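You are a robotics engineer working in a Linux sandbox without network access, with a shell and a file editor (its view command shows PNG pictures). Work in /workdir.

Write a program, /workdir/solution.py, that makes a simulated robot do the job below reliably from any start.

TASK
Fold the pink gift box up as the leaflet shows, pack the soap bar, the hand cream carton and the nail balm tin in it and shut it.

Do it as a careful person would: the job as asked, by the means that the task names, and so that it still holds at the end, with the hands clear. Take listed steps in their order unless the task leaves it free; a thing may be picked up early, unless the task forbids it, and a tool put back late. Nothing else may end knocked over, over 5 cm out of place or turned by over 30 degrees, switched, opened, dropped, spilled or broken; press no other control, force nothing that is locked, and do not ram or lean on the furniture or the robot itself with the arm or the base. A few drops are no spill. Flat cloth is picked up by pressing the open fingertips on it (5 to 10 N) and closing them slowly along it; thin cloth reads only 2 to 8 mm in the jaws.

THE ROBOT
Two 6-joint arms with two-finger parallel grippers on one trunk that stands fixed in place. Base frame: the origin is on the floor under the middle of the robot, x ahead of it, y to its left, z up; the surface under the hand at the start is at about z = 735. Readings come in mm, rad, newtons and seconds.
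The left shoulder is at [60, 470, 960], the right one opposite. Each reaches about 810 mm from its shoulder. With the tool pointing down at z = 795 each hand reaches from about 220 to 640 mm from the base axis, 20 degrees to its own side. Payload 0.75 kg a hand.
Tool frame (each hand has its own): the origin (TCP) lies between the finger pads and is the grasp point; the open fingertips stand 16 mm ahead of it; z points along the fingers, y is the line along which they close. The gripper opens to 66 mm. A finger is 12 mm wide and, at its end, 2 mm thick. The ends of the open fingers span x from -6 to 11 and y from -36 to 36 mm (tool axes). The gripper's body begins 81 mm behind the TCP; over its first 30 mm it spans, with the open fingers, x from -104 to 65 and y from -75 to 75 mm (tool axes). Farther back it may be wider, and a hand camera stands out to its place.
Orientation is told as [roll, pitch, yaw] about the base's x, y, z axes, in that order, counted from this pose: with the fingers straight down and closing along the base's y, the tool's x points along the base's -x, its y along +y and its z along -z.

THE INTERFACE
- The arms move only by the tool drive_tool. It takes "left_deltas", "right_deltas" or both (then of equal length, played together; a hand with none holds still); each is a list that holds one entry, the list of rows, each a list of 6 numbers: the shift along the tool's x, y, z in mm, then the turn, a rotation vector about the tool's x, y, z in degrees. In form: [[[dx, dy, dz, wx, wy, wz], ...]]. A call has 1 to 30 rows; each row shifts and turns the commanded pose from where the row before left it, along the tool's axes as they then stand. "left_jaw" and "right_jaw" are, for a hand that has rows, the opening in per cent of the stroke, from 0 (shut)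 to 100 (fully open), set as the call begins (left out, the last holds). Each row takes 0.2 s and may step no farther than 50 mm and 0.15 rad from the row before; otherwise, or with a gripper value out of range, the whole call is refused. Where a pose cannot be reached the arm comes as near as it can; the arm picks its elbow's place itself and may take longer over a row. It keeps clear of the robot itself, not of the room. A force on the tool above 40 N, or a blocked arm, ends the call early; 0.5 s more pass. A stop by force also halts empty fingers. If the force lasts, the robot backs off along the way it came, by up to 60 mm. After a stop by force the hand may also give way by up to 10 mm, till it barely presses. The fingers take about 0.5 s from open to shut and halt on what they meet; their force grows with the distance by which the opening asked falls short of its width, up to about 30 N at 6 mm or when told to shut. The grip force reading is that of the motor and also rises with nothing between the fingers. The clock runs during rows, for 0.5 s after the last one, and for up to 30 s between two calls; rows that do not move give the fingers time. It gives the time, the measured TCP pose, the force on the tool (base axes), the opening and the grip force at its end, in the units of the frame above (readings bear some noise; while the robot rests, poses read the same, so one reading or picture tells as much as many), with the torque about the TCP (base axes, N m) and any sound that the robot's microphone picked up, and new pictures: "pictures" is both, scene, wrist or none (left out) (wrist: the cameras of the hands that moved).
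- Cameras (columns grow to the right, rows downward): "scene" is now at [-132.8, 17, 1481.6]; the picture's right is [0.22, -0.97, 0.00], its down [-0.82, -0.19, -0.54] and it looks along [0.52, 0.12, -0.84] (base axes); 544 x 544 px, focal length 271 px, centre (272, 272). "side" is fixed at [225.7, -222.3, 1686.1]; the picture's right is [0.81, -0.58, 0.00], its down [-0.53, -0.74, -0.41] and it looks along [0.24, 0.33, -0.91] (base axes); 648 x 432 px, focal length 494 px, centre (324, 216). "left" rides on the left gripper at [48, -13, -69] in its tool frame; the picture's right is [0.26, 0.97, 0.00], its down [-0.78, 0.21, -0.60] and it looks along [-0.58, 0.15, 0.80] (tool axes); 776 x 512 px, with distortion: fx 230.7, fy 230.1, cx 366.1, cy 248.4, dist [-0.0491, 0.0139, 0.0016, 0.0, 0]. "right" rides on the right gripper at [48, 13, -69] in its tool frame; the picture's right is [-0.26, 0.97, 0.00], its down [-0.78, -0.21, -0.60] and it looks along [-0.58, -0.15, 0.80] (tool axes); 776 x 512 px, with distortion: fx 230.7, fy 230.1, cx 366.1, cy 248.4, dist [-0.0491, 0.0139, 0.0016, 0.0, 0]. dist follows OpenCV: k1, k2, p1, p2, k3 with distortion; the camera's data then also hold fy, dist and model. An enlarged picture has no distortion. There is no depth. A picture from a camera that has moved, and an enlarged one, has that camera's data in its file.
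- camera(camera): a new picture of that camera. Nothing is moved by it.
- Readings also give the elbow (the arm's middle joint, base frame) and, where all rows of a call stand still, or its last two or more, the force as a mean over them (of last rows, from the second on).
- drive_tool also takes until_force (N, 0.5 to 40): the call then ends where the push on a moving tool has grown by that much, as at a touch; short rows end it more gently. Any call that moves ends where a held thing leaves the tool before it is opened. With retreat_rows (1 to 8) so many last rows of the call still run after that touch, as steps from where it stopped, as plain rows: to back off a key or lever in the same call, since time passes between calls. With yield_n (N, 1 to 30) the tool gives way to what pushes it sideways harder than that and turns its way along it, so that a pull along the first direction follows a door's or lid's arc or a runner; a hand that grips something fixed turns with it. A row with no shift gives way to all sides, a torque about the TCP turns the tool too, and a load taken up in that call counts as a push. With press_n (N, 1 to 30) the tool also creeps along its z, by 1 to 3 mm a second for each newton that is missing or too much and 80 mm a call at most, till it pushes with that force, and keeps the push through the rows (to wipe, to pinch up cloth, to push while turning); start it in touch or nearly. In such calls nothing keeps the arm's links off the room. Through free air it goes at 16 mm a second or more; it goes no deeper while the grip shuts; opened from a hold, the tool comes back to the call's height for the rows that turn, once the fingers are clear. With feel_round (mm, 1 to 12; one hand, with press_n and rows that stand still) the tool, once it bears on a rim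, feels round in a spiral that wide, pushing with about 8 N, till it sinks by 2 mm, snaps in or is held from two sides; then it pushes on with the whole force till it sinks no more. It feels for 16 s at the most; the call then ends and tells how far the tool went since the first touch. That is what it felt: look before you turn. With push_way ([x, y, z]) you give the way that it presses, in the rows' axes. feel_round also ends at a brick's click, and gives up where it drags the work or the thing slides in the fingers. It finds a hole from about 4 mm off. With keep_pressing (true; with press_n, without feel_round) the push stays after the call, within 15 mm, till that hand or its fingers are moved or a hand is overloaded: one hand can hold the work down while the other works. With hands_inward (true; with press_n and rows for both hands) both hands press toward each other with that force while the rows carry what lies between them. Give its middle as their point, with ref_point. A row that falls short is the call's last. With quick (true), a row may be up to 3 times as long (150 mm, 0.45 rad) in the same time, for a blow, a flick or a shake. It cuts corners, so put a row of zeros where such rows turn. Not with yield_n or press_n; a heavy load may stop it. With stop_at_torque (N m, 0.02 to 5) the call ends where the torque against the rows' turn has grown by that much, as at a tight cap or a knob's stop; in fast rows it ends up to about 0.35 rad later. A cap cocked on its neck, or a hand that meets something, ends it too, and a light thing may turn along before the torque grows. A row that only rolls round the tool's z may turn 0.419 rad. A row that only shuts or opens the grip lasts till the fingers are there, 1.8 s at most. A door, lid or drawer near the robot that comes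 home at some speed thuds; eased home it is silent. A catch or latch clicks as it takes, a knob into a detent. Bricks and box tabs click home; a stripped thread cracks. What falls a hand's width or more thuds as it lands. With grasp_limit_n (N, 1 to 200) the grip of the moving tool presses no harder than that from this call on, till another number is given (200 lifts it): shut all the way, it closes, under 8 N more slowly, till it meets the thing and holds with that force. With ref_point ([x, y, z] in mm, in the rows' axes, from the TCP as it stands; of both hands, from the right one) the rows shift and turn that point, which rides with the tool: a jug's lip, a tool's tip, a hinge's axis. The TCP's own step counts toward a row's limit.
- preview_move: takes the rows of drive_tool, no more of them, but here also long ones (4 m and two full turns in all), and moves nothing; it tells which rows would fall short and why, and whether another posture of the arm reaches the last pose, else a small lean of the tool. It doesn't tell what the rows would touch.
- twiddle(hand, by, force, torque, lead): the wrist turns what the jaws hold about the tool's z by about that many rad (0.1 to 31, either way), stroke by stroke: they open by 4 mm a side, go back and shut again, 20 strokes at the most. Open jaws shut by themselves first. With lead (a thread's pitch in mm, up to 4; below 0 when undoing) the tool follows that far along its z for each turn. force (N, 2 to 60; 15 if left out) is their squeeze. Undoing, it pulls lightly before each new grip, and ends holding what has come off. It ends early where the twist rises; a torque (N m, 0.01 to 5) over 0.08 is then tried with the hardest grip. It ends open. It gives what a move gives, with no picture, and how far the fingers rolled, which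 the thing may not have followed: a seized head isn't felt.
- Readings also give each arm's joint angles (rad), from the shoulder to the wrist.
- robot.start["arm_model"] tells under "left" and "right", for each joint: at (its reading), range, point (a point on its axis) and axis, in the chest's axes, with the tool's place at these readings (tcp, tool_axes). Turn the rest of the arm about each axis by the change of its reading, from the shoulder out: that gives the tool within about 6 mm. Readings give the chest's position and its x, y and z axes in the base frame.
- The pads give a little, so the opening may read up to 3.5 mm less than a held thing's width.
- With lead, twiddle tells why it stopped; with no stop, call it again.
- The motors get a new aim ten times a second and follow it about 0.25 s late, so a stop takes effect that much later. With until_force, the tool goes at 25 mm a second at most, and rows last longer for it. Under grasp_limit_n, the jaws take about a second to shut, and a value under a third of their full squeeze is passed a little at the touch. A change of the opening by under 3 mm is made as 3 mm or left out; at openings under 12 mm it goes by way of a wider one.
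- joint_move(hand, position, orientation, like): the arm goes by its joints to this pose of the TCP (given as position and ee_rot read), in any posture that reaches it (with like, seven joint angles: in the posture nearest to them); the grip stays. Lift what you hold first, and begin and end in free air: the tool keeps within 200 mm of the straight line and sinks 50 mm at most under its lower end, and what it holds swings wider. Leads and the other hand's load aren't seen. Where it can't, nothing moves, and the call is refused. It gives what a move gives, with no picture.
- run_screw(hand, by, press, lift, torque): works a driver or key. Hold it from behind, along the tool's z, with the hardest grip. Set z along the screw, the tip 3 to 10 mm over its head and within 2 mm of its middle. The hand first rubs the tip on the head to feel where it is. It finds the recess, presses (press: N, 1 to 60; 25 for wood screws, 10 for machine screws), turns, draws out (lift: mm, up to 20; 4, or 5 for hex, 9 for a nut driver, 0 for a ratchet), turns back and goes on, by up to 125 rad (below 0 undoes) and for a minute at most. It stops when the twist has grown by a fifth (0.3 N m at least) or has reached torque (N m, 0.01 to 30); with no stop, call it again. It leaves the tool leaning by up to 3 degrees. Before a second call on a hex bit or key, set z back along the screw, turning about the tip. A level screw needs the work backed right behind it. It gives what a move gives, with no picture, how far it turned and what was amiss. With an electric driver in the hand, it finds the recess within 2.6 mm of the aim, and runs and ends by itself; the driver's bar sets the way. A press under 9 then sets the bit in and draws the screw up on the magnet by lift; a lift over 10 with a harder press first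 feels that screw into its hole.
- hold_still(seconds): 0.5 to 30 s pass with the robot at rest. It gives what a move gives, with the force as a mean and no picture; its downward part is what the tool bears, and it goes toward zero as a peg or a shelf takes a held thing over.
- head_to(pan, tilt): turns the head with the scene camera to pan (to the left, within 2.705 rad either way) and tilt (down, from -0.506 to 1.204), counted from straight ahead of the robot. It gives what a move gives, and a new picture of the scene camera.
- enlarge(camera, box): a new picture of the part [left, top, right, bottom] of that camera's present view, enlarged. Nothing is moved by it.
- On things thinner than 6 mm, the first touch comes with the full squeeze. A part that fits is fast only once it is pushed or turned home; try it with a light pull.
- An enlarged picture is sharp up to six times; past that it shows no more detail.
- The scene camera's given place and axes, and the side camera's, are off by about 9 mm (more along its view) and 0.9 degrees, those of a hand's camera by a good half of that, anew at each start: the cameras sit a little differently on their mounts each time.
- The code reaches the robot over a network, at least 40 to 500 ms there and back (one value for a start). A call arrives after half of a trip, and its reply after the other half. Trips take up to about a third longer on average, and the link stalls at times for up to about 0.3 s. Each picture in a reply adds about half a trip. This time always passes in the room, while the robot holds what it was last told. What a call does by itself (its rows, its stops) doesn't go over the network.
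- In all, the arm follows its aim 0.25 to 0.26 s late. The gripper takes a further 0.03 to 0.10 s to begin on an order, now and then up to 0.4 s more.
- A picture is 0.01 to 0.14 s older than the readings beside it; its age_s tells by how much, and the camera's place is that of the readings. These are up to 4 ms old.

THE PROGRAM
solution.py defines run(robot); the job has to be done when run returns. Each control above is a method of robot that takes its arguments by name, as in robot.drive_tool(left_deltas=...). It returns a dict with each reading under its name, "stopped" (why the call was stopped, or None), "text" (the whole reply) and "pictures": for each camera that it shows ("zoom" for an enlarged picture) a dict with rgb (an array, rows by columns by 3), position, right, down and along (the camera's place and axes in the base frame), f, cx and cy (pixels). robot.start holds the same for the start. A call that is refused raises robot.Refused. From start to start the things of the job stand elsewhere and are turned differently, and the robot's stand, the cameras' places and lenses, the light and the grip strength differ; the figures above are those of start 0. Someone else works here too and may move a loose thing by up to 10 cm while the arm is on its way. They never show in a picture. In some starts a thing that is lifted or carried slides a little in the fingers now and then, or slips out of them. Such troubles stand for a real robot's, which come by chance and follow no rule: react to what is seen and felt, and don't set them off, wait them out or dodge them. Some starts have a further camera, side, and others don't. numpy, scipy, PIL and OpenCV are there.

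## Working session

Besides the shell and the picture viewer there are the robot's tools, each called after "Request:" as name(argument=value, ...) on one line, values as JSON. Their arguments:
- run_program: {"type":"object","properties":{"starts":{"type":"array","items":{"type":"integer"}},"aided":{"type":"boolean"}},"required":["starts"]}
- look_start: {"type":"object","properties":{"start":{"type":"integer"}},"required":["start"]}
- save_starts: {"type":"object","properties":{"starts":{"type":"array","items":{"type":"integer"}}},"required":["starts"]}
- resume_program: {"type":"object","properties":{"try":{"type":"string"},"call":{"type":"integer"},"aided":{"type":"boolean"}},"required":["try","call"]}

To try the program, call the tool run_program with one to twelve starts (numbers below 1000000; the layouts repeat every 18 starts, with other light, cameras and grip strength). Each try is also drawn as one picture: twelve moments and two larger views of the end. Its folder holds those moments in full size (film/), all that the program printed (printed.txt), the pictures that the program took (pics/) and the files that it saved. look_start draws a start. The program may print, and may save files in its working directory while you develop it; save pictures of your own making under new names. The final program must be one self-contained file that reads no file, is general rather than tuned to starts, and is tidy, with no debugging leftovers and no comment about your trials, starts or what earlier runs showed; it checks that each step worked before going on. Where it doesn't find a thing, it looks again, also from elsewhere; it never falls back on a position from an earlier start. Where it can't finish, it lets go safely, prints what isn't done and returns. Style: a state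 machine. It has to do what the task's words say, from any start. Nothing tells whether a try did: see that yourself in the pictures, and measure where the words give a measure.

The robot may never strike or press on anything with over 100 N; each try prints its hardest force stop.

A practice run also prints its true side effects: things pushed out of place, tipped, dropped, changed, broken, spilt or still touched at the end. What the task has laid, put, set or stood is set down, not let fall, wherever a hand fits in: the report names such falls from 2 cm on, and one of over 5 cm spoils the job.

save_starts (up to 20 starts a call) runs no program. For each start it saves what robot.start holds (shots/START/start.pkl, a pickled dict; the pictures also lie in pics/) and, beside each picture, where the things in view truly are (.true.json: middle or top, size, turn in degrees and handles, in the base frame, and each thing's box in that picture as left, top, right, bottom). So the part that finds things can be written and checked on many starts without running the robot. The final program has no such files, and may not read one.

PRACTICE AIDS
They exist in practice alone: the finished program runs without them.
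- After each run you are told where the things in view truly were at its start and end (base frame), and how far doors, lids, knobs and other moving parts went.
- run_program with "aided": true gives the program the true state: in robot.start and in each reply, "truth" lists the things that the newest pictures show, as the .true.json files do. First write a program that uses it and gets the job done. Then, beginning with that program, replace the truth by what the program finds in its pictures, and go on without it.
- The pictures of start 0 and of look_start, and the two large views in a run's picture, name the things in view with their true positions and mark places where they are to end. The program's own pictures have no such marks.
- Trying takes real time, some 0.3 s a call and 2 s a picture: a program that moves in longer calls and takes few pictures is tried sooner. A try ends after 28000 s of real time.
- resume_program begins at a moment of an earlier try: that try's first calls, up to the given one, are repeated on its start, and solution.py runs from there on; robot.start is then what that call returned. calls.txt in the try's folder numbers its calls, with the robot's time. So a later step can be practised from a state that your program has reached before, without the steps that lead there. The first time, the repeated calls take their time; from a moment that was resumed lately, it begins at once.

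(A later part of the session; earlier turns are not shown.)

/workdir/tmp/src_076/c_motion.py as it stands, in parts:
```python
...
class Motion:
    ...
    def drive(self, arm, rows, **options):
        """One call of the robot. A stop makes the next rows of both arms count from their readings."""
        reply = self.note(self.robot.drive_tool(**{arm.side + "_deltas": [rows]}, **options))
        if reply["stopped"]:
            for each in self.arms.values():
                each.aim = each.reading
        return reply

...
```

```bash
cd /workdir && cat src/b_arm.py; sed -n 690,800p runs/076_start105/calls.txt | tr '\n' ';' | sed 's/drive_tool/d/g; s/ s / /g'; ls runs/076_start105/pics | head -5; cat runs/076_start105/pics/782_zoom.json | head -c 900
```

```text
# ---------------------------------------------------------------- arms

TIP = vec(3.5, 0, 16)
WRIST = vec(0, 0, -100)
FULL_GAP = 66.0
JOINTS = [0, 1, 3, 4, 5, 6]
STIFFNESS = vec(250, 250, 230, 50, 120, 30) * 1000.0
FRICTION_LAG = vec(2.9, 13, 7, 2.5, 3.5, 2.3) / 1000.0
SHOULDER_FRICTION = 13.0
ERROR_SPREAD = np.r_[[0.03] * 6, [8.0] * 3, [0.006] * 3, [0.004] * 4, [0.6] * 3, [0.005] * 3]


class Arm:
    """Kinematics of one arm, the errors of its readings and the friction lag of its joints."""

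    def __init__(self, side, start):
        model = start["arm_model"][side]
        chest = Pose(start["chest position"], np.array(start["chest axes"]).T)
        self.side = side
        self.sign = 1 if side == "left" else -1
        self.zero = np.array(model["at"])[JOINTS]
        self.limits = np.array(model["range"])[JOINTS]
        self.pivots = chest(np.array(model["point"])[JOINTS])
        self.axes = unit(np.array(model["axis"])[JOINTS] @ chest.R.T)
        self.tool = chest @ Pose(model["tcp"], Rotation.from_matrix(np.array(model["tool_axes"]).T).as_matrix())
        self.errors = np.zeros(len(ERROR_SPREAD))
        self.mount = self.lens = None
        self.droop = np.zeros(6)
        self.laden = False
        self.read(start)
        self.come_to_rest()

    def read(self, reply):
        self.q = np.array(reply[self.side + "_joint angles"])[JOINTS]
        R = Rotation.from_euler("xyz", reply[self.side + "_ee_rot"]).as_matrix() @ TOOL_DOWN
        self.reading = Pose(reply[self.side + "_position"], R)
        self.gap = reply[self.side + "_finger_gap"]
        self.force = np.array(reply[self.side + "_wrist_force"])

    def come_to_rest(self):
        """Forgets the last move. `aim` is the commanded pose, from which the next rows count."""
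        self.aim = self.reading
        self.q_goal = self.q.copy()
        self.heading = np.zeros(6)
        self.push = np.zeros(3)

    def frames(self, q):
        R, t = np.eye(3), np.zeros(3)
        pivots, axes = np.empty((6, 3)), np.empty((6, 3))
        for i in range(6):
            pivots[i], axes[i] = R @ self.pivots[i] + t, R @ self.axes[i]
            step = rot(self.axes[i] * (q[i] - self.zero[i]))
            t = t + R @ (self.pivots[i] - step @ self.pivots[i])
            R = R @ step
        return Pose(t, R) @ self.tool, pivots, axes

    def jacobian(self, q):
        pose, pivots, axes = self.frames(q)
        return pose, np.vstack([np.cross(axes, pose.p - pivots).T, axes.T])

    def true_pose(self, q=None, errors=None):
        """Where the tool is at these joint readings, after offsets, sag and the stand's shift."""
        q = self.q if q is None else q
        errors = self.errors if errors is None else errors
        pose, pivots, axes = self.frames(q)
        weight_at = pivots[5] * 0.9 + 0.1 * pose.p
        levers = np.cross(weight_at - pivots[1:5], -UP)
        sag = (levers * axes[1:5]).sum(1) / vec(150, 150, 50, 50)
        pose = self.frames(q + errors[:6] + np.r_[0, errors[12:16] * sag, 0])[0]
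        stand = rot(errors[9:12])
        return Pose(self.pivots[1] + errors[6:9] + stand @ (pose.p - self.pivots[1]), stand @ pose.R)

    def camera_pose(self, q=None, errors=None):
        errors = self.errors if errors is None else errors
        return self.true_pose(q, errors) @ self.mount.nudged(errors[16:])

    def solve(self, goal, q, true=True):
        """Joint readings for a pose, and by how many mm they miss it."""
        weights = vec(1, 1, 1, 200, 200, 200)
        q = np.array(q, float)
        for _ in range(40):
            pose, J = self.jacobian(q)
            miss = (self.true_pose(q) if true else pose).twist_to(goal) * weights
            if np.abs(miss).max() < 0.03:
                break
            J = J * weights[:, None]
            step = np.linalg.solve(J.T @ J + 4 * np.eye(6), J.T @ miss)
            q = np.clip(q + step * min(1, 0.4 / np.abs(step).max()), self.limits[:, 0], self.limits[:, 1])
        return q, np.linalg.norm(miss)

    def postures(self, p, R):
        """Closed form for many true poses: readings for both bends of the wrist, the wrist's distance, the elbow."""
        upper, fore = self.pivots[2] - self.pivots[1], self.pivots[4] - self.pivots[2]
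        a, b = np.linalg.norm(upper), np.linalg.norm(fore)
        ahead0 = unit((upper + fore) * (1, 1, 0))
        bearing0 = np.arctan2(ahead0[1], ahead0[0])
        upper0, fore0 = np.arctan2(upper[2], upper @ ahead0), np.arctan2(fore[2], fore @ ahead0)
        stand = rot(self.errors[9:12])
        R = stand.T @ R
        d = (p - self.pivots[1] - self.errors[6:9]) @ stand - np.linalg.norm(self.tool.p - self.pivots[4]) * R[..., 2]
        span = np.linalg.norm(d, axis=-1)
        bearing, rise = np.arctan2(d[..., 1], d[..., 0]), np.arcsin(d[..., 2] / span)
        upper = rise + np.arccos(np.clip((a * a + span ** 2 - b * b) / (2 * a * span), -1, 1))
        fore = rise - np.arccos(np.clip((b * b + span ** 2 - a * a) / (2 * b * span), -1, 1))

        def forearm(bearing, rise):
            ahead = np.stack([np.cos(bearing) * np.cos(rise), np.sin(bearing) * np.cos(rise), np.sin(rise)], -1)
            left = np.stack([-np.sin(bearing), np.cos(bearing), 0 * bearing], -1)
            return np.stack([ahead, left, np.cross(ahead, left)], -2)
        straight = forearm(bearing0, fore0) @ self.frames(np.r_[self.zero[:3], 0, 0, 0])[0].R
        M = forearm(bearing, fore) @ R @ straight.T
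        q = np.stack([self.zero[0] - self.sign * (bearing - bearing0), self.zero[1] - (upper - upper0),
                      self.zero[2] - (fore - upper) + (fore0 - upper0),
                      -self.sign * np.arctan2(M[..., 1, 0], -M[..., 2, 0]), np.arccos(np.clip(M[..., 0, 0], -1, 1)),
                      -self.sign * np.arctan2(M[..., 0, 1], M[..., 0, 2])], -1)
        q = np.stack([q, q * vec(1, 1, 1, 1, -1, 1) + vec(0, 0, 0, np.pi, 0, np.pi)]) - self.errors[:6]
        elbow = self.pivots[1] + a * forearm(bearing, upper)[..., 0, :]
        return (q + np.pi) % (2 * np.pi) - np.pi, span, elbow

    def aims(self, path, pushes):
        """Poses to command, which lead the path by the friction lag and press with the given forces."""
        aims = []
        for q, push in zip(path, pushes):
            moving = np.abs(q - self.q_goal) > 0.0008
            self.heading = np.where(moving, np.sign(q - self.q_goal), self.heading)
            self.q_goal = np.where(moving, q, self.q_goal)
            pose, J = self.jacobian(q)
            lag = FRICTION_LAG * vec(1, 0.034 * np.linalg.norm((pose(WRIST) - self.pivots[1])[:2]) / 13, 1, 1, 1, 1)
            if push[2] < -9 and self.heading[1] * J[2, 1] > 0:
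                push = push - SHOULDER_FRICTION * UP
            torque = J[:3].T @ push + J[3:].T @ cross(pose.R @ TIP, push)
            aims.append(self.frames(q + self.heading * lag + torque / STIFFNESS)[0].nudged(self.droop))
        self.q_goal, self.push = np.array(path[-1]), np.array(pushes[-1], float)
        return aims

    def learn_droop(self, gain):
        """After a free move: takes up a share of what the tool still misses."""
        miss = self.frames(self.q)[0].twist_to(self.frames(self.q_goal)[0])
        if np.linalg.norm(miss[:3]) < 20:
            self.droop += gain * miss * vec(1, 1, 1, 0.5, 0.5, 0.5)
690 1394.2 d;691 1395.2 d;692 1396.2 d;693 1397.2 d;694 1398.2 d;695 1399.2 d;696 1405.1 d;697 1410.7 d;698 1412.8 d;699 1414.1 d;700 1414.9 d;701 1416.2 d;702 1417.7 d;703 1419.0 d;704 1420.2 d;705 1425.6 d;706 1427.6 d;707 1428.4 d;708 1429.7 d;709 1430.9 d;710 1432.3 d;711 1434.1 d;712 1435.4 d;713 1440.8 d;714 1442.8 d;715 1444.1 d;716 1445.3 d;717 1446.6 d;718 1447.4 d;719 1448.8 d;720 1449.8 d;721 1451.2 d;722 1455.3 d;723 1455.4 enlarge;724 1457.1 enlarge;725 1461.9 d;726 1462.0 enlarge;727 1464.4 d;728 1465.4 d;729 1466.8 d;730 1468.2 d;731 1469.8 d;732 1472.6 d;733 1474.6 d;734 1475.6 d;735 1476.6 d;736 1477.5 d;737 1478.5 d;738 1479.5 d;739 1480.5 d;740 1486.5 d;741 1492.1 d;742 1494.0 d;743 1495.3 d;744 1496.1 d;745 1496.9 d;746 1498.3 d;747 1499.8 d;748 1501.0 d;749 1506.4 d;750 1508.4 d;751 1509.3 d;752 1510.1 d;753 1511.3 d;754 1512.6 d;755 1514.0 d;756 1516.0 d;757 1517.2 d;758 1522.6 d;759 1524.6 d;760 1525.4 d;761 1526.2 d;762 1527.4 d;763 1528.7 d;764 1530.1 d;765 1531.1 d;766 1532.5 d;767 1536.7 d;768 1536.7 enlarge;769 1538.7 enlarge;770 1543.5 d;771 1543.6 enlarge;772 1546.0 d;773 1547.0 d;774 1548.4 d;775 1549.5 d;776 1550.7 d;777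 1552.1 d;778 1553.3 d;779 1556.1 d;780 1558.0 d;781 1559.0 d;782 1560.0 d;783 1561.0 d;784 1562.0 d;785 1562.9 d;786 1563.9 d;787 1569.9 d;788 1575.5 d;789 1577.5 d;790 1578.3 d;791 1579.1 d;792 1580.4 d;793 1581.7 d;794 1583.3 d;795 1584.5 d;796 1589.9 d;797 1591.9 d;798 1593.2 d;799 1594.4 d;800 1595.7 d;000_left.json
000_left.png
000_right.json
000_right.png
000_scene.json
{"position": [-124.9, 4.2, 1488.4], "right": [0.051, -0.9987, 0.0], "down": [-0.7941, -0.0405, -0.6064], "along": [0.6057, 0.0309, -0.7951], "f": 928.2, "cx": 395.2, "cy": 348.5, "age_s": 0.037}
```

```bash
cd /workdir && cat tmp/x14.py tmp/x17.py; python3 - <<E
import cv2,numpy as np,glob
ns=[738,782,786,828,832,867,870,907,910,951,954,987,990,1024,1027,1081,1084,1120,1123,1158,1161,1204,1207,1231]
ims=[]
for n in ns:
    im=cv2.imread(glob.glob(f'runs/076_start105/pics/{n:03d}_*.png')[0]); H=im.shape[0]
    im=cv2.resize(im[int(.25*H):int(.85*H),int(.03*H):int(.63*H)],(213,213),interpolation=cv2.INTER_AREA); cv2.putText(im,str(n),(4,16),0,0.55,(0,0,255),2); ims.append(im)
cv2.imwrite('tmp/b.png',np.vstack([np.hstack(ims[i:i+6]) for i in range(0,24,6)]))
E
```

```text
from h1 import *
import json,pickle
Motion.say=lambda *a:None
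def picview(f,j):
    d=json.load(open(f[:-4]+'.json')); d['rgb']=cv2.imread(f)[...,::-1].copy(); v=View(d)
    return View(d,j.head_error@v.pose,j.head.grey)
if __name__=='__main__':
  out=[]
  for d in sorted(glob.glob('/workdir/runs/07[01]_start*')):
    txt=open(d+'/out.txt').read(); n=re.findall(r'(\d+) t=.* shut the lid',txt)
    if not n: continue
    j=ckload(d+f'/ck_shut_lid_{n[0]}.pkl'); m=Shut(j.box); c,ps=j.team(m,j.carton.pose)
    hv=[f for f in sorted(glob.glob(d+'/hover_*.pkl')) if int(f[-8:-4])>int(n[0])]
    pics=sorted(glob.glob(d+'/pics/*zoom.png'),key=lambda f:int(f.split('/')[-1].split('_')[0]))
    pics=[f for f in pics if int(f.split('/')[-1].split('_')[0])>int(n[0])][-40:]
    sums={cv2.imread(f)[::8,::8].sum():f for f in pics}
    for tag in('ajar','ready','in','off'):
        s=sorted(glob.glob(d+f'/snap_*_{tag}.png'))[0]; f=sums[cv2.imread(s)[::8,::8].sum()]
        l=re.search(rf'^ +{tag} bac=(\d+) lid=(\d+) (?:fla=(-?\d+))?.*?\[(.*?)\]',txt,re.M)
        b=[ps[0].bulk[9 if tag!='off' else 11],dict(ajar=ps[2].bulk[1],ready=ps[1].bulk[1],off=ps[1].bulk[-1]).get(tag,ps[1].bulk[-2])]
        out.append(dict(ck=d+f'/ck_shut_lid_{n[0]}.pkl',f=f,tag=tag,ang=[int(x or 0) for x in l.groups()[:3]],shift=np.array(l[4].split(),float),bulk=b))
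  pickle.dump(out,open('/workdir/tmp/ajar.pkl','wb')); print(len(out))
from x14 import *
j=ckload('/workdir/runs/077_start103/ck_surveyed_51.pkl'); bulk=[j.bulk(a) for a in j.arms.values()]
base=Carton(box_pose(338,139,-60)).bent({**LOCKED,'left back ear':87,'right back ear':87,'back':35,'left wing':95,'right wing':95,'flap':60})
for n in(1053,1092,1118,1140,1163,1184,1210,1236):
    t=Tracker(picview(f'/workdir/runs/076_start103/pics/{n}_zoom.png',j),bulk)
    gs=[base] if n==1053 else [o.at(base.pose) for o in Shut(base.at(Pose())).outcomes]+[base]
    base=t.locate(gs,Belief(gs,False)); print(n,xyy(base.pose),'%.2f'%t.agreement(base),[round(base.angles[k]) for k in('back','lid','flap')])
```

View /workdir/tmp/b.png

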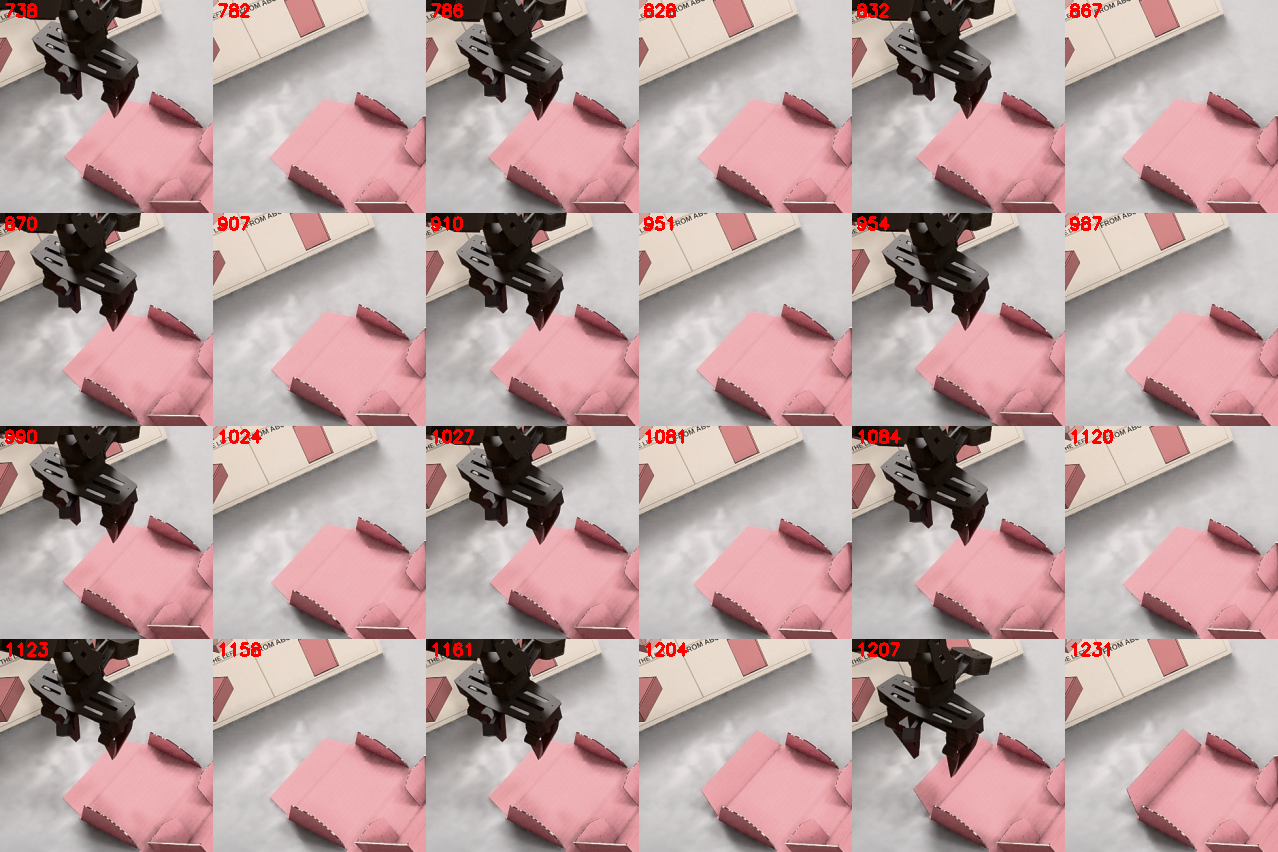

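```bash
cd /workdir && cat tmp/strokes.py | head -30; ls -d runs/0[5-7]* | tr '\n' ' '; sed -n 1,60p runs/070_start87/out.txt 2>/dev/null | cut -c1-170 | tail -32
```

```text
import re,sys,glob,collections
T=collections.defaultdict(list)
for r in sys.argv[1:]:
  for f in sorted(glob.glob(f'/workdir/runs/{r}_start*/out.txt')):
    s=re.search(r'start(\d+)',f).group(1); cur=None
    for l in open(f):
        m=re.search(r"cpu=\d+ fold the (.*) (left|right) [\d.]+ \{'along': (-?\d+), 'pitch': (-?\d+), 'flip': (-?\d)",l)
        if m: cur=[(m[1],m[2]),f'{s}:p{m[4]}',[]]
        elif cur and l.startswith('level'): cur[1]+=' L'+'/'.join(l.split()[1:])
        elif cur and l.startswith('stroke'): v=l.split(); cur[2].append('%.0f'%(float(v[4])-float(v[3])))
        elif cur and '-> moved' in l:
            a=re.search(r'\] [\d.]+ ([^|]*)',l)[1]; a=re.findall(r'(?:lef|rig|lw|rw|fla)=(\d+)',a)
            if cur[2]: T[cur[0]].append(cur[1]+' '+','.join(cur[2])+' >'+''.join(a))
            cur=None
for k in sorted(T): print(*k,'|',' | '.join(T[k]))
runs/050_start18 runs/050_start19 runs/050_start20 runs/050_start21 runs/050_start22 runs/050_start24 runs/050_start25 runs/050_start26 runs/050_start27 runs/050_start30 runs/051_start21 runs/052_start21 runs/053_start21 runs/054_start23 runs/054_start28 runs/054_start29 runs/054_start31 runs/054_start32 runs/054_start33 runs/054_start34 runs/054_start35 runs/054_start38 runs/054_start42 runs/054_start45 runs/054_start48 runs/055_start34 runs/056_start34 runs/057_start34 runs/058_start34 runs/059_start34 runs/060_start36 runs/060_start37 runs/060_start39 runs/060_start40 runs/060_start43 runs/060_start44 runs/060_start46 runs/060_start49 runs/060_start51 runs/060_start52 runs/060_start56 runs/060_start60 runs/061_start43 runs/061_start44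 runs/061_start49 runs/061_start56 runs/062_start43 runs/062_start44 runs/062_start49 runs/062_start56 runs/063_start40 runs/064_start40 runs/065_start40 runs/066_start41 runs/066_start47 runs/066_start50 runs/066_start53 runs/066_start55 runs/066_start58 runs/066_start61 runs/066_start62 runs/066_start63 runs/066_start66 runs/066_start67 runs/066_start69 runs/067_start67 runs/068_start47 runs/069_start47 runs/070_start67 runs/070_start70 runs/070_start71 runs/070_start72 runs/070_start73 runs/070_start74 runs/070_start75 runs/070_start76 runs/070_start77 runs/070_start78 runs/070_start79 runs/070_start80 runs/071_start81 runs/071_start82 runs/071_start83 runs/071_start84 runs/071_start85 runs/071_start86 runs/071_start87 runs/071_start88 runs/071_start89 runs/071_start91 runs/071_start95 runs/071_start97 runs/072_start85 runs/073_start88 runs/074_start85 runs/075_start88 runs/076_start100 runs/076_start101 runs/076_start102 runs/076_start103 runs/076_start104 runs/076_start105 runs/076_start106 runs/076_start107 runs/076_start108 runs/076_start109 runs/076_start110 runs/076_start111 runs/077_start103 runs/078_start103 runs/079_start103 
```

```bash
cd /workdir && python3 tmp/strokes.py 066 070 071; grep -A9 "fold the flap left\|fold the flap right" runs/071_start87/out.txt | cut -c1-170; grep -A6 "fold the flap left\|fold the flap right" runs/066_start69/out.txt | cut -c1-170
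```

```text
flap left | 41:p0 L-1.6/0.0 2,6,3,-4,-14 >43 | 53:p0 L-1.6/-0.0 2,5,-2,-16 >46 | 55:p0 L-1.7/0.0 2,-10,-8,-9,-10,-11 >37 | 55:p0 -8,-11,-14 >48 | 58:p0 L-1.4/0.1 2,0,-3,-14 >44 | 61:p0 L-1.8/-0.0 1,-7,-16 >46 | 62:p0 L-1.5/-0.0 2,-3,-6,-12 >46 | 63:p0 L-1.2/0.1 0,-14 > | 63:p0 L-2.0/-0.2 2,-16 > | 63:p0 L-2.1/0.1 1,-4,-5,-10,-13 >42 | 66:p0 L-1.7/0.0 0,4,-7,-12,-14 >45 | 69:p0 L-2.0/0.1 1,-13 > | 69:p0 L-2.5/0.2 -0,-12,-14 > | 69:p0 L-2.0/0.0 2,-8,-6,-8,-14 >45 | 67:p0 L-1.5/0.1 2,-8,-8,-10,-10,-13 >45 | 70:p12 L-1.5/0.1 2,1,-3,-11,-11,-14 >46 | 71:p0 L-1.6/0.0 3,-7,-7,-10,-11,-13 >45 | 72:p0 L-2.4/0.1 -10,-8,-6,-7,-16 >46 | 73:p0 L-1.8/0.0 3,-14 > | 73:p0 L-2.4/0.1 -4,-8,-7,-8,-13 >45 | 74:p0 L-1.6/-0.1 3,-3,-12,-13 >45 | 75:p0 L-2.0/-0.1 2,-12 > | 75:p0 L-2.5/0.1 -3,-3,-2,-14 >51 | 76:p0 L-1.9/-0.0 -4,-5,-8,-11,-16 >45 | 78:p0 L-1.7/-0.1 1,-13 > | 78:p0 L-1.5/0.0 1,-10,-8,-8,-9,-14 >43 | 80:p12 L-1.2/0.1 1,7,-1,-7,-10,-12 >46 | 82:p0 L-2.0/0.1 -1,-0,-1,-16 >50 | 83:p0 L-1.6/0.1 2,5,3,-13 >45 | 84:p0 L-2.0/0.1 1,-1,-3,-8 >36 | 84:p0 -11,-14 >50 | 87:p12 L-2.4/0.2 -3,3,3,-9 >36 | 87:p12 -10,-12,-11,-12 > | 87:p12 -14 >51 | 89:p0 L-2.4/0.3 -10,-9,-7,-10 >34 | 89:p0 -8,-16 >50 | 91:p0 L-2.5/0.2 -9,-9,-7,-10 >34 | 91:p0 4,-13 >49 | 95:p0 L-1.6/0.1 2,-6,-7,-11 >35 | 95:p0 -12 >50 | 97:p0 L-2.2/0.1 -3,-14 > | 97:p0 L-1.4/0.0 1,-8,-6,-10 >36 | 97:p0 -11,-11,-14 >51
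flap right | 50:p0 L-1.4/0.1 -0,4,3,-11,-14 >46 | 86:p0 L-2.1/0.0 -1,-1,-2,-7 >36 | 86:p0 -12 >54
left left | 41:p0 L-2.2/0.1 -3,-1,0,0,-9,-14 >51 | 47:p0 L-1.8/-0.1 -0,2,3,2,-12,-12 >55 | 50:p0 L-1.9/0.1 -1,0,0,-12,-11 >47 | 53:p0 L-2.2/0.1 -2,0,2,2,-11,-12 >54 | 55:p0 L-2.1/0.1 -0,1,2,2,-12,-13 >54 | 58:p12 L-1.8/0.1 -2,0,0,-1,-8,-11 > | 61:p0 L-2.4/0.2 -2,-0,1,-8,-13 >53 | 62:p12 L-1.9/0.1 -1,3,4,2,-10,-17 >48 | 63:p0 L-2.3/0.0 0,1,1,-10,-12,-15 >52 | 66:p0 L-2.1/-0.0 -2,0,1,2,-13 >53 | 69:p12 L-1.8/-0.1 -3,-1,0,-1,-10,-13 >49 | 67:p0 L-2.0/-0.0 -5,-10,-1,0,0,-0 >16 | 67:p0 1,-3,-6,-7,-10,-13 >49 | 70:p12 L-2.0/0.1 -4,-2,0,-1,-4,-12 > | 71:p0 L-2.1/0.1 -2,1,2,-7,-9,-12 >53 | 72:p0 L-2.0/-0.2 -0,1,-6,-9,-12,-11 >55 | 73:p0 L-1.8/-0.0 0,2,2,-10,-11,-11 >51 | 74:p-12 L-1.7/-0.2 0,2,1,-9,-15 >50 | 75:p0 L-2.1/0.1 -0,-0,0,-8,-14 >48 | 76:p0 L-2.1/-0.0 -1,1,3,-4,-8,-11 >52 | 77:p0 L-2.1/-0.4 -1,-0,-0,-9,-13 >50 | 78:p0 L-1.8/-0.2 2,2,3,-11,-11,-13 >55 | 79:p0 L-1.7/-0.3 0,2,2,-10,-15 >52 | 80:p12 L-1.9/0.1 -3,-0,0,-12,-15 >50 | 81:p0 L-2.5/0.1 -4,-2,0 >33 | 81:p0 3,-14 >53 | 83:p0 L-2.5/0.2 -3,-1,0 >32 | 83:p0 -11,-12 >52 | 84:p0 L-2.5/0.1 -0,2,3 >32 | 84:p0 2,-10,-10,-13 >54 | 85:p0 L-1.6/0.0 2,-0,-1 >29 | 85:p0 -4,-12,-14 >52 | 86:p0 L-1.4/0.0 0,2,4 >36 | 86:p0 5,-12,-12 >57 | 87:p12 L-1.9/-0.0 -2,1,1 >33 | 87:p12 3,-11,-12,-10 >53 | 88:p12 L-1.7/0.0 0,2,2 >36 | 88:p12 4,-9,-15 >53 | 89:p0 L-2.0/0.1 -1,1,2 >34 | 89:p0 3,-9,-13 >56 | 91:p0 L-2.2/-0.1 -2,0,2 >31 | 91:p0 1,-9,-10,-11 >55 | 95:p-12 L-1.7/0.0 1,2,2 >30 | 95:p-12 -6,-8,-12 >56 | 97:p0 L-1.9/-0.0 -1,1,2 >31 | 97:p0 -7,-11,-13 >55
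left right | 82:p-12 L-0.8/0.1 2,6,11 >19 | 82:p-12 2,-0,-12,-14 >49
left wing left | 41:p-24 L-0.9/0.0 1,2,2,-10,-10,-11 >56 | 50:p-12 L-1.2/0.1 -2,-0,-11,-12 >53 | 53:p0 L-2.2/0.1 0,0,2,-11,-14 >55 | 55:p-12 L-1.9/0.1 -0,3,2,-14 >55 | 58:p0 L-1.9/0.0 1,2,2,-12,-12 >56 | 61:p12 L-1.4/-0.3 -1,1,-7,-13 >53 | 62:p0 L-1.8/-0.0 1,0,-10,-13 >50 | 63:p0 L-1.9/0.0 1,0,-5,-15 >54 | 66:p0 L-2.1/0.0 -0,1,-3,-11,-15 >58 | 69:p0 L-2.4/0.4 -3,-14 > | 69:p0 L-1.9/0.0 1,-0,0,-14 >54 | 67:p0 L-1.9/-0.2 3,3,3,-15 >56 | 70:p0 L-2.2/0.1 -5,-4,-2,-5,-12,-12 >50 | 71:p0 L-1.5/-0.1 0,2,2,-10,-12,-12 >58 | 72:p0 L-2.4/0.3 -4,-2,-9,-12,-13 >54 | 73:p-24 L-1.2/0.1 2,-14 > | 73:p-24 L-1.1/0.0 2,-16 > | 73:p-12 L-1.7/0.0 -1,2,0,-11,-11,-15 >52 | 74:p-12 L-1.8/-0.2 -3,-14 >4 | 74:p-12 L-1.8/-0.1 -4,-2,-1,-10,-9,-9 >53 | 75:p-12 L-2.0/0.0 -0,-3,-0,-12 >49 | 76:p0 L-2.1/-0.0 -0,1,-2,-10,-11,-12 >58 | 77:p-12 L-2.0/0.1 -4,-12 >5 | 77:p-12 L-1.5/0.1 0,2,-10 >35 | 77:p-12 -8 >50 | 78:p-12 L-1.5/0.1 0,2,-9,-9,-10,-12 >57 | 80:p0 L-2.2/-0.1 -3,-2,-2,-15 >48 | 81:p-12 L-1.6/-0.0 0,-14 > | 81:p-12 L-1.9/0.0 1,4,6 >34 | 81:p-12 -5,-11,-11,-12 >27 | 81:p-12 -10,-14 >58 | 82:p0 L-2.0/-0.3 2,2,-9,-14 >56 | 83:p0 L-1.9/-0.1 1,1,2 >49 | 84:p0 L-2.4/0.3 -2,-0,1 >35 | 84:p0 3,-9,-14 >56 | 86:p-12 L-2.1/0.1 -4,-2,0,-3 >42 | 87:p0 L-1.5/-0.1 1,2,-9,-13 >54 | 89:p0 L-1.8/0.1 2,2,3,-11 >55 | 91:p-24 L-1.1/0.1 3,-14 > | 91:p-24 L-1.1/0.0 4,3,2,-14 >56 | 95:p0 L-1.8/0.1 0,1,2 >41 | 97:p12 L-1.4/0.1 -1,-0,2 >34 | 97:p12 -6,-12 >52
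right left | 47:p12 L-0.8/-0.0 1,1,-1,-5,-10,-9 >49 | 53:p-24 L-1.3/0.1 0,-1,-2,-3,-3,-4 >32 | 53:p-24 -12 >50 | 58:p-12 L-2.2/0.1 -7,-7,-0,-0,-0,-0 >20 | 58:p-12 2,-1,-9,-11,-11,-12 >49 | 61:p24 L-0.4/0.1 1,-1,-2,-1,-3,-7 > | 62:p-12 L-0.2/0.1 1,5,4,-0,-9,-11 > | 66:p-24 L0.3/-0.0 0,-0,-3,-4,-4,-4 >30 | 66:p-24 1,-9,-11,-6,-8,-6 >53 | 69:p-24 L0.5/-0.0 2,6,4,-2,-8,-10 > | 67:p-12 L-0.5/0.1 1,0,-2,-5,-6,-8 > | 70:p-12 L-1.8/-0.1 -6,-4,-3,-4,-4,-4 >25 | 70:p-12 3,-4,-9,-9,-10,-14 >47 | 71:p-24 L-0.8/0.1 -1,0,-0,-2,-3,-3 >30 | 71:p-24 1,-6,-8,-7,-6,-7 >55 | 76:p-12 L-0.8/-0.1 1,-2,-5,-5,-8,-6 > | 79:p24 L-1.5/-0.3 -2,-5,0,-2,-1,-2 >27 | 79:p24 3,-10,-12,-10,-9,-11 >50 | 80:p-12 L-0.4/-0.1 0,4,2,-2 >26 | 80:p-12 -13 >46 | 83:p12 L-0.7/0.1 1,-2,-3 >28 | 83:p12 3,-10,-10,-14 >55 | 84:p-24 L-1.3/0.1 -1,0,1 >32 | 84:p-24 4,-6,-7,-8 >52 | 85:p-12 L-0.7/-0.0 1,-1,-2 >32 | 85:p-12 -9,-9,-9,-9 >53 | 87:p-24 L-0.3/0.1 2,0,-2 >28 | 87:p-24 2,-8,-10,-10 >54 | 88:p-12 L-0.9/-0.0 2,2,0 >32 | 88:p-12 2,-10,-9,-7 >52 | 89:p-24 L0.1/0.1 1,2,-0 >34 | 89:p-24 4,-9,-10,-7 >54 | 91:p24 L0.1/0.1 2,3,0 >32 | 91:p-12 3,-6,-11,-8 >54 | 97:p24 L-0.6/-0.0 -1,-1,-3 >27 | 97:p24 2,-8,-10,-10 >53
right right | 41:p12 L-1.2/-0.1 2,3,1,-2,-12,-12 >50 | 50:p0 L-1.6/-0.1 1,2,2,-7,-13 >49 | 55:p24 L-1.0/0.0 -0,1,-0,-4,-12 >47 | 63:p12 L-1.7/0.0 0,1,0,-15 >46 | 72:p24 L-0.6/-0.1 1,4,1,-11,-15 >49 | 73:p24 L-2.4/0.1 -10,-7,0,1,0,0 >14 | 73:p36 0,-6,-4,-13 >43 | 74:p12 L-1.5/0.1 2,2,1,-13 >50 | 75:p12 L-1.9/-0.0 0,0,-1,-2,-2 >36 | 75:p12 -8,-14 >53 | 77:p12 L-2.5/0.3 -8,-5,-0,0,-1,-1 >30 | 77:p12 -12 >48 | 78:p12 L-0.9/0.0 0,3,2,-0,-10,-15 >51 | 81:p24 L-0.5/0.0 2,2,1 >32 | 81:p24 -7,-14 >52 | 82:p12 L-2.3/0.1 -9,-6,1 >18 | 82:p12 3,-0,-3 >47 | 86:p12 L-1.3/0.1 1,1,2 >48 | 95:p12 L-1.2/-0.1 1,3,3 >45
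right wing left | 41:p-12 L-1.3/-0.0 3,-13 > | 41:p-12 L-1.8/0.1 2,3,-2,-6,-5,-7 > | 53:p0 L-2.0/0.1 3,-0,-4,-11,-9,-9 >42 | 55:p-12 L-0.9/-0.1 1,1,-5,-12 >46 | 58:p24 L-0.7/0.1 2,-1,-3,-10,-7,-6 >51 | 61:p0 L-1.7/0.1 -2,-4,-6,-12 >43 | 62:p0 L-1.5/0.1 2,3,-10,-14 >45 | 63:p24 L-0.5/0.0 -0,0,-10,-9,-8,-8 >57 | 66:p0 L-1.3/-0.1 4,-14 > | 66:p0 L-1.2/0.1 1,-1,-6,-10,-11,-7 >39 | 66:p0 -14 >48 | 69:p-24 L-0.1/-0.1 1,2,-10,-8,-7,-7 >53 | 67:p0 L-1.2/-0.2 0,-4,-11,-11,-11,-11 >25 | 67:p0 0,-9,-9,-10,-12 >49 | 70:p0 L-2.4/0.1 -5,-6,-6,-11,-14 >43 | 71:p0 L-1.1/0.1 0,-1,-4,-10,-14 >44 | 72:p-12 L-0.6/-0.0 2,-1,-9,-11,-5,-8 >54 | 73:p24 L-0.8/0.1 2,1,-11,-9,-8,-7 >52 | 74:p0 L-1.1/0.0 2,-4,-8,-10,-9,-11 > | 75:p0 L-1.0/-0.1 1,-12,-10,-12 > | 75:p0 L-1.3/0.0 1,-2,-4,-11,-11,-12 >45 | 76:p-12 L-2.6/0.4 -12,-8,-8,-10,-7,-8 > | 78:p-12 L-1.1/0.1 3,0,-9,-8,-6,-6 >51 | 80:p0 L-1.9/-0.0 2,4,-10,-11,-15 >46 | 82:p0 L-1.2/-0.0 0,-1,-4,-14 >45 | 83:p-24 L-0.1/-0.2 1,-1,-3,-8 >38 | 83:p-24 -12,-10,-9,-9 >53 | 84:p0 L-2.5/0.2 -4,-11,-14 > | 84:p0 L-1.6/-0.1 1,0,-3,-10 >34 | 84:p0 -14 >48 | 87:p0 L-1.3/0.0 3,-11,-10,-12 > | 87:p0 L-1.3/-0.1 -3,0,-5,-10 >44 | 89:p0 L-1.3/-0.1 3,-0,-3,-12 >37 | 89:p0 -12 >51 | 91:p-12 L-0.5/0.0 1,0,-3,-12 >45 | 95:p-24 L-0.7/-0.0 2,1,-1,-6 >50 | 97:p0 L-1.6/-0.1 1,-13 > | 97:p0 L-1.6/0.1 2,1,-3,-14 >46
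right wing right | 50:p0 L-1.6/0.1 0,2,-6,-14 >55 | 86:p0 L-2.1/0.1 -1,-1,0,-9 >51
   781 t=1692 cpu=122 fold the flap left 1.4 {'along': 0, 'pitch': 12, 'flip': 1} [ -5 243   5] [-0.2  0. ]
level -2.4 0.2
stroke 13.7 0 58.0 54.9
stroke 13.7 21.3 53.3 56.3
stroke 13.7 34 47.8 50.4
stroke 13.7 34 47.8 38.5
  -> moved [ 2.4 -4.8  1.1] 0.90 fla=36 | err [-0.1  0.1 -0.2] fla=-10 lbe=-7
fold the flap costs 1.4
   836 t=1801 cpu=124 fold the flap left 1.4 {'along': 0, 'pitch': 12, 'flip': 1} [ -5 243   5] [-0.2  0. ]
stroke 15.6 35.7 48.9 38.8
stroke 15.6 34 49.8 38.1
stroke 15.6 34 49.8 38.8
stroke 15.6 34 49.8 38.1
  -> moved [ 0.1 -0.8  0. ] 0.90  | err [ 0.1 -0.7 -0.2] fla=-20 lbe=-7
fold the flap costs 1.5
   885 t=1896 cpu=127 fold the flap left 1.5 {'along': 0, 'pitch': 12, 'flip': 1} [ -5 243   5] [-0.2  0. ]
stroke 13.8 37.3 46.2 32.5
  -> moved [-0.1 -0.   0. ] 0.88 fla=51 | err [-0.  -0.7 -0.1] fla=-8 lbe=-7
fold the flap costs 3.7
   908 t=1940 cpu=130 fold the flap left 3.7 {'along': -30, 'pitch': 12, 'flip': 1} [-35 235   5] [-0.2  0. ]
     bent 21.1 23.4 gap 21.7 F [ 5.9  2.2 12.4]
  -> moved [-1.4  0.4  0.1] 0.88 fla=70 | err [-0.4  0.  -0.3] lbe=-7
set the box upright costs 0.6
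   932 t=1987 cpu=133 set the box upright left 0.6 {} [86 35 66] [-0.  -0.6]
  -> moved [-0.9 -0.9  1. ] 0.84 lbe=82 | err [1.2 0.8 0.7] lbe=-4
picks [(0.7, ('right', 20)), (inf, [])]
pack the hand cream carton costs inf
station [315. 172. -76.] 0.4 16.1 0.0 1664
station [339. 172. -92.] 0.6 10.9 0.0 1664
   695 t=1541 cpu=117 fold the flap left 0.4 {'along': 0, 'pitch': 0, 'flip': 1} [  0 243   4] [0. 0.]
level -2.0 0.1
stroke 14.4 0 58.7 59.5
stroke 14.4 21.6 53.9 41.0
  -> moved [-0.4  0.5  0.2] 0.84  | err [1.7 0.5 0.2] rbe=4
fold the flap costs 0.4
   731 t=1612 cpu=120 fold the flap left 0.4 {'along': 0, 'pitch': 0, 'flip': 1} [  0 243   4] [0. 0.]
level -2.5 0.2
stroke 13.2 1.8 57.4 57.0
stroke 13.2 22.2 52.5 40.6
stroke 13.2 34 47.4 33.9
  -> moved [-1.7  2.1  0.1] 0.83  | err [1.6 1.2 0.1] rbe=4
fold the flap costs 0.4
   777 t=1702 cpu=122 fold the flap left 0.4 {'along': 0, 'pitch': 0, 'flip': 1} [  0 243   4] [0. 0.]
level -2.0 0.0
stroke 13.3 0.1 57.6 59.2
stroke 13.3 21.2 53.0 45.4
stroke 13.3 34 47.4 41.6
stroke 13.3 34 47.4 39.0
stroke 13.3 34 47.4 33.9
--
   840 t=1823 cpu=125 fold the flap left 4.3 {'along': 0, 'pitch': 0, 'flip': 1} [  0 235   4] [0. 0.]
     bent 22.6 24.7 gap 25.0 F [-4.8 -0.3 19.8]
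  -> moved [-0.3  1.7  0.2] 0.79 fla=67 | err [1.6 0.8 0. ] 
set the box upright costs 1.1
   866 t=1871 cpu=128 set the box upright left 1.1 {} [-86  30  64] [ 0.  -0.6]
clamped 0.6
  -> moved [ 1.7  0.2 -0. ] 0.87  | err [ 1.5  1.5 -0.2] 
```

```bash
cd /workdir && cat l.sh; ./l.sh | cut -c1-200; cat runs/079_start103/out.txt | cut -c1-150 | tail -32; sed -n '/^def fork/,/^class Tuck/p' src/h_moves.py; sed -n '/^PANELS/,/^}/p' src/e_box.py
```

```text
#!/bin/bash
cat $(ls -d /workdir/runs/*_start103* | tail -1)/out.txt | sed -E 's/ +/ /g; s/\[ /[/g; s/ \]/]/g; s/ t=[0-9]+ cpu=[0-9]+//' | grep -v "${1:-^box\|^station}" | cut -c1-170
 -> moved [1.9 1.9 0.3] 0.80 | err [1.9 1.9 0.3] 
shut the lid costs 5.8
 988 shut the lid left 1.1 {} [0 240 70] [0. 0.]
 988 tuck the flap in right 2.5 {} [20 -92 91] [0. 0.3]
 988 hold the box down right 1.8 {} [75 -45 59] [-0.7 0.]
 992 r [79 -44 55] lag [2.2 -0.6 -5.7] box [-1.5 -1.8 -0.1] 36 -0? 57?
 998 r [77 -43 54] lag [0.4 0.7 0.1] box [-1.6 -1.5 -0.1] 36 -0? 57?
 1003 l [-2 241 66] [76 -42 54] lag [-2.1 -0.6 -3.5] box [-1.2 -1.7 -0.3] 36 -0 57
 1005 l [0 68 103] [76 -43 54] lag [-1.1 1.6 0.5] box [-1.3 -1.6 -0.2] 88 5 57
 1007 l [0 43 100] [76 -43 54] lag [-1. 4.1 2.3] box [-1.4 -2. -0.] 90 26 57
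 1009 l [0 23 84] [76 -42 54] lag [-0.8 2.8 2.6] box [-1.5 -2.2 0.] 90 53 57
 1014 r [0 21 83] [77 -43 59] lag [0.7 -0.5 0.1] box [-0.7 -2.8 -0.] 90 56 57
 1016 r [0 21 83] [94 -43 78] lag [-0.7 -0.1 -0.4] box [-0.7 -2.8 -0.] 90 56 57
 -> moved [1.4 -0.7 0.] 0.72 bac=90 lid=56 fla=59 | err [2.1 2.2 0.1] lbe=-4
 1022 r [0 22 83] [26 -89 86] lag [3.5 -0.7 -3.3] box [-2.4 -2.6 -0.1] 90 57 57
 1027 r [0 21 82] [22 -50 59] lag [-1. -6.7 -6.] box [-3. -1.8 -0.3] 90 57 106
 1032 l [1 18 77] [21 -44 65] lag [-0.4 0.6 -0.1] box [-2. -1.5 -0.3] 90 64 121
 1034 r [1 18 77] [22 -47 66] lag [0.1 0.3 1.6] box [-2. -1.5 -0.3] 90 65 116
 1036 l [1 17 72] [20 -49 67] lag [-0.3 3. 0.9] box [-1.8 -1.4 -0.3] 89 73 116
 1039 r [1 16 70] [22 -54 66] lag [-0.4 -0.7 1.2] box [-1.8 -1.3 -0.3] 89 75 102
 1041 l [1 13 65] [22 -54 66] lag [0.3 0.4 0.2] box [-1.7 -1.4 -0.4] 87 85 93
 1043 r [1 11 64] [23 -95 88] lag [1.2 3.3 3.5] box [-1.7 -1.5 -0.2] 88 85 94
 -> moved [1.2 0.3 -0.4] 0.73 lid=85 fla=116 | err [2.8 1.8 -0.2] fla=23 lbe=-3 lw=4
 1047 l [3 9 55] lag [0.1 -2.1 0.1] box [-2.8 -1.8 0.1] 89 94 86
 1051 l [2 8 75] lag [0.7 -3. -0.5] box [-2.1 -1.8 -0.] 88 95 85
 1053 l [3 7 116] lag [1.6 -3.8 0.8] box [-2.1 -1.8 -0.] 88 95 85
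 -> moved [-0.7 -0. -0.2] 0.79 lid=94 fla=90 | err [1.8 1.6 -0.5] fla=5 lbe=-3 lw=4
  -> moved [1.9 1.9 0.3] 0.80  | err [1.9 1.9 0.3] 
box [338.3 139.2 -59.9] fro=90 rim=90 inn=90 bac=35 fla=57 lef=90 lfe=90 lbe=86 lw=95 rig=90 rfe=90 rbe=88 rw=96
shut the lid costs 4.7
   988 t=0 cpu=1 shut the lid left 1.1 {} [  0 240  70] [0. 0.]
   988 t=0 cpu=1 tuck the flap in right 1.9 {} [ 20 -95  93] [0.  0.3]
   988 t=0 cpu=1 hold the box down right 1.8 {} [ 75 -45  59] [-0.7  0. ]
   992  r [ 79 -45  54] lag [ 2.  -1.7 -6.5] box [-1.5 -1.8 -0.1] 36 -0? 57?
   997  r [ 75 -44  53] lag [-1.2 -0.8 -0.8] box [-1.5 -1.3 -0.1] 36 -0? 57?
   1002  l [ -2 240  66] [ 75 -44  53] lag [-1.7 -2.1 -4.1] box [-0.9 -1.7 -0.4] 36 -0 57
   1004  l [ -1  69 104] [ 75 -44  53] lag [-1.3  2.6  1.2] box [-1.1 -1.9 -0.2] 88 5 57
   1006  l [ 0 42 99] [ 75 -44  53] lag [-1.7  5.8  2. ] box [-1.7 -2.1  0.2] 90 28 57
   1008  l [ 0 22 80] [ 75 -44  53] lag [-1.   4.8  2.9] box [-1.7 -2.4  0.4] 90 58 57
   1010  r [ 0 20 79] [ 76 -44  59] lag [-0.8  0.1  0.4] box [-1.6 -2.7  0.5] 90 60 57
   1012  r [ 0 21 79] [ 96 -43  79] lag [0.8 0.6 0.9] box [-1.7 -2.9  0.5] 90 61 57
   1017  r [ 0 21 79] [ 22 -93  89] lag [ 0.8 -1.4 -3.7] box [-1.5 -3.4  0.2] 90 61 57
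   1019  r [ 0 19 78] [ 24 -64  65] lag [ 2.2 -1.4 -4.1] box [-1.6 -3.4  0.1] 87 68 86
   1023  r [ 0 13 78] [ 19 -61  61] lag [-2.5 -5.5 -4.1] box [-1.2  3.7 -0.4] 86 72 87
   1028  l [ 0 13 78] [ 17 -58  69] lag [-0.5  5.4 11. ] box [-1.   4.1 -0.4] 86 72 86
   1030  r [ 0  7 70] [ 28 -94  87] lag [7.2 6.6 1.8] box [-0.7  4.6 -0.2] 90 78 58
   1033  l [ 0  6 61] lag [-0.7  1.4  6.2] box [-0.7  4.6 -0.2] 90 86 36
   1037  l [ 0  7 78] lag [-0.   1.9  3.1] box [-0.9  4.6 -0.2] 86 74 20
   1039  l [  1   6 118] lag [0.4 1.2 3.1] box [-1.1  4.5 -0.4] 82 54 20
  -> moved [ 0.9  6.9 -0.3] 0.68 bac=81 lid=65 fla=140 lw=100 rw=106 | err [ 2.5  1.5 -0.5] lid=12 fla=120 lw=5
def fork(lean, flip, way):
    """A hand with its jaws along x that leans along +y or -y: its axes, its tips' foremost edge, its flank's overhang."""
    R = turn(X_AXIS, way * lean) @ axes_of(-UP, flip * X_AXIS)
    camera_ahead = way * R[1, 0] > 0
    return R, vec(8.33 if camera_ahead else -1.37, 0, 16), (13.5 if camera_ahead else 20.5) - lean


class Tuck(Move):
PANELS = make_panels()
OUTLINE = np.array(both_halves([
    (31, -167.1), (33, -169.2), (63, -169.2), (65, -167.1), (82, -167.1), (84.4, -116.6), (88, -116.4),
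    (127.3, -116.4), (137.3, -96.2), (137.2, -57), (138.5, -57), (138.5, 57), (137.2, 57), (137.3, 96.2),
    (127.3, 116.4), (88, 116.4), (82.6, 117.2), (92.5, 119.9), (100.4, 125.2), (107.6, 132.9), (115.9, 144.4),
    (127.6, 167.3), (127.6, 203), (82.6, 220.5), (78.5, 224), (66.6, 269.3)]))


def outline_samples(polygon, step=4.0):
    """Points along a counter-clockwise polygon, clear of its corners, with the edges' directions."""
    points, directions = [], []
    for a, b in zip(polygon, np.roll(polygon, -1, 0)):
        length = np.linalg.norm(b - a)
        if length > 8:
            for share in np.linspace(2.5 / length, 1 - 2.5 / length, max(2, int(length / step))):
                points.append(a + (b - a) * share)
                directions.append((b - a) / length)
    return np.array(points), np.array(directions)


def box_pose(x, y, yaw):
    return Pose((x, y, TABLE), turn(UP, yaw))


def panel_points(outline):
    """Points on a panel: close together along its rim, wider apart inside."""
    outline = np.array(outline, float)
    rim = [a + (b - a) * share for a, b in zip(outline, np.roll(outline, -1, 0))
           for share in np.arange(0, 1, 4 / max(4, np.linalg.norm(b - a)))]
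    (x0, y0), (x1, y1) = outline.min(0), outline.max(0)
    inside = [(x, y) for x in np.arange(x0 + 5, x1, 9) for y in np.arange(y0 + 5, y1, 9)
              if cv2.pointPolygonTest(outline.astype(np.float32), (x, y), True) > 2]
    return np.c_[rim + inside, np.zeros(len(rim + inside))]


PANEL_POINTS = {name: panel_points(panel[3]) for name, panel in PANELS.items()}
PANEL_EDGES = {name: ConvexHull(panel[3]).equations for name, panel in PANELS.items()}


class Carton:
    """The box: its place and the angle of each crease, from 0 (flat) to 90 degrees (folded).

    The floor's angle is that by which the box is rocked back onto its lid."""

    def __init__(self, pose, angles=None):
        self.pose = pose
        self.angles = dict(angles or dict.fromkeys(PANELS, 0.0))
        self.frames = {None: pose @ Pose(UP * CARD / 2)}

    def bent(self, changes):
        return Carton(self.pose, {**self.angles, **changes})

    def at(self, pose):
        return Carton(pose, self.angles)

    def frame(self, name):
        """Takes a panel's points of the flat blank to where they are now."""
        if name not in self.frames:
            parent, point, axis, _ = PANELS[name]
            self.frames[name] = self.frame(parent) @ pivot(vec(*point, 0), vec(*axis, 0), self.angles[name])
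        return self.frames[name]

    def points(self, names=PANELS):
        return np.vstack([self.frame(name)(PANEL_POINTS[name]) for name in names])

    def unhidden(self, points, eye):
        """Which points no panel hides from an eye."""
        seen = np.ones(len(points), bool)
        for name, sides in PANEL_EDGES.items():
            back = self.frame(name).inv()
            local, source = back(points), back(eye)
            hits = local[:, :2] + (source - local)[:, :2] * (local[:, 2:] / (local[:, 2:] - source[2]))
            seen &= (local[:, 2] * np.sign(source[2]) > -0.5) | (hits @ sides[:, :2].T + sides[:, 2] > 1.5).any(1)
        return seen


def fit_flat(view, box, radii):
    """The camera's pose from the flat blank's outline: pose, weight matrix, number of edge points met."""
    flat, directions = outline_samples(OUTLINE)
    points = box(np.c_[flat, np.full(len(flat), CARD)])
    onward = points + np.c_[directions, np.zeros(len(flat))] @ box.R.T
    x = np.zeros(6)
    for radius in radii:
        pose = view.pose.nudged(x)
        uv = view.project(points, pose)
        normals = unit(view.project(onward, pose) - uv + 1e-9)[:, ::-1] * (-1, 1)
        offsets = np.arange(-radius - 4, radius + 4.1, 0.5)
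        lines = uv[:, None] + offsets[:, None] * normals[:, None]
        pink, light = view.sample(view.pink, lines), view.sample(view.light, lines)
        drop = (pink[:, 4:-12] + pink[:, 6:-10] - pink[:, 10:-6] - pink[:, 12:-4]) / 2
        drop[(light[:, 16:] < 80) | (light[:, :-16] < 80)] = 0
        strength, shift = steepest(drop, offsets[8:-8])
        seen = (strength > 0.018) & view.shows(points, pose, radius + 4)
        edges = uv + shift[:, None] * normals

        def misfit(x):
            across = ((view.project(points[seen], view.pose.nudged(x)) - edges[seen]) * normals[seen]).sum(1)
            return np.r_[across, x[:3] / 30, x[3:] / 0.1]
        fit = least_squares(misfit, x, loss="soft_l1" if radius > 6 else "cauchy", f_scale=max(0.5, radius / 8),
                            x_scale=[1, 1, 1, 0.005, 0.005, 0.005])
        x = fit.x
    spread = 0.25 * np.linalg.inv(fit.jac.T @ fit.jac) + np.diag([0.3] * 3 + [0.001] * 3) ** 2
    return view.pose.nudged(x), np.linalg.cholesky(np.linalg.inv(spread)).T, int((np.abs(fit.fun[:-6]) < 1).sum())
```

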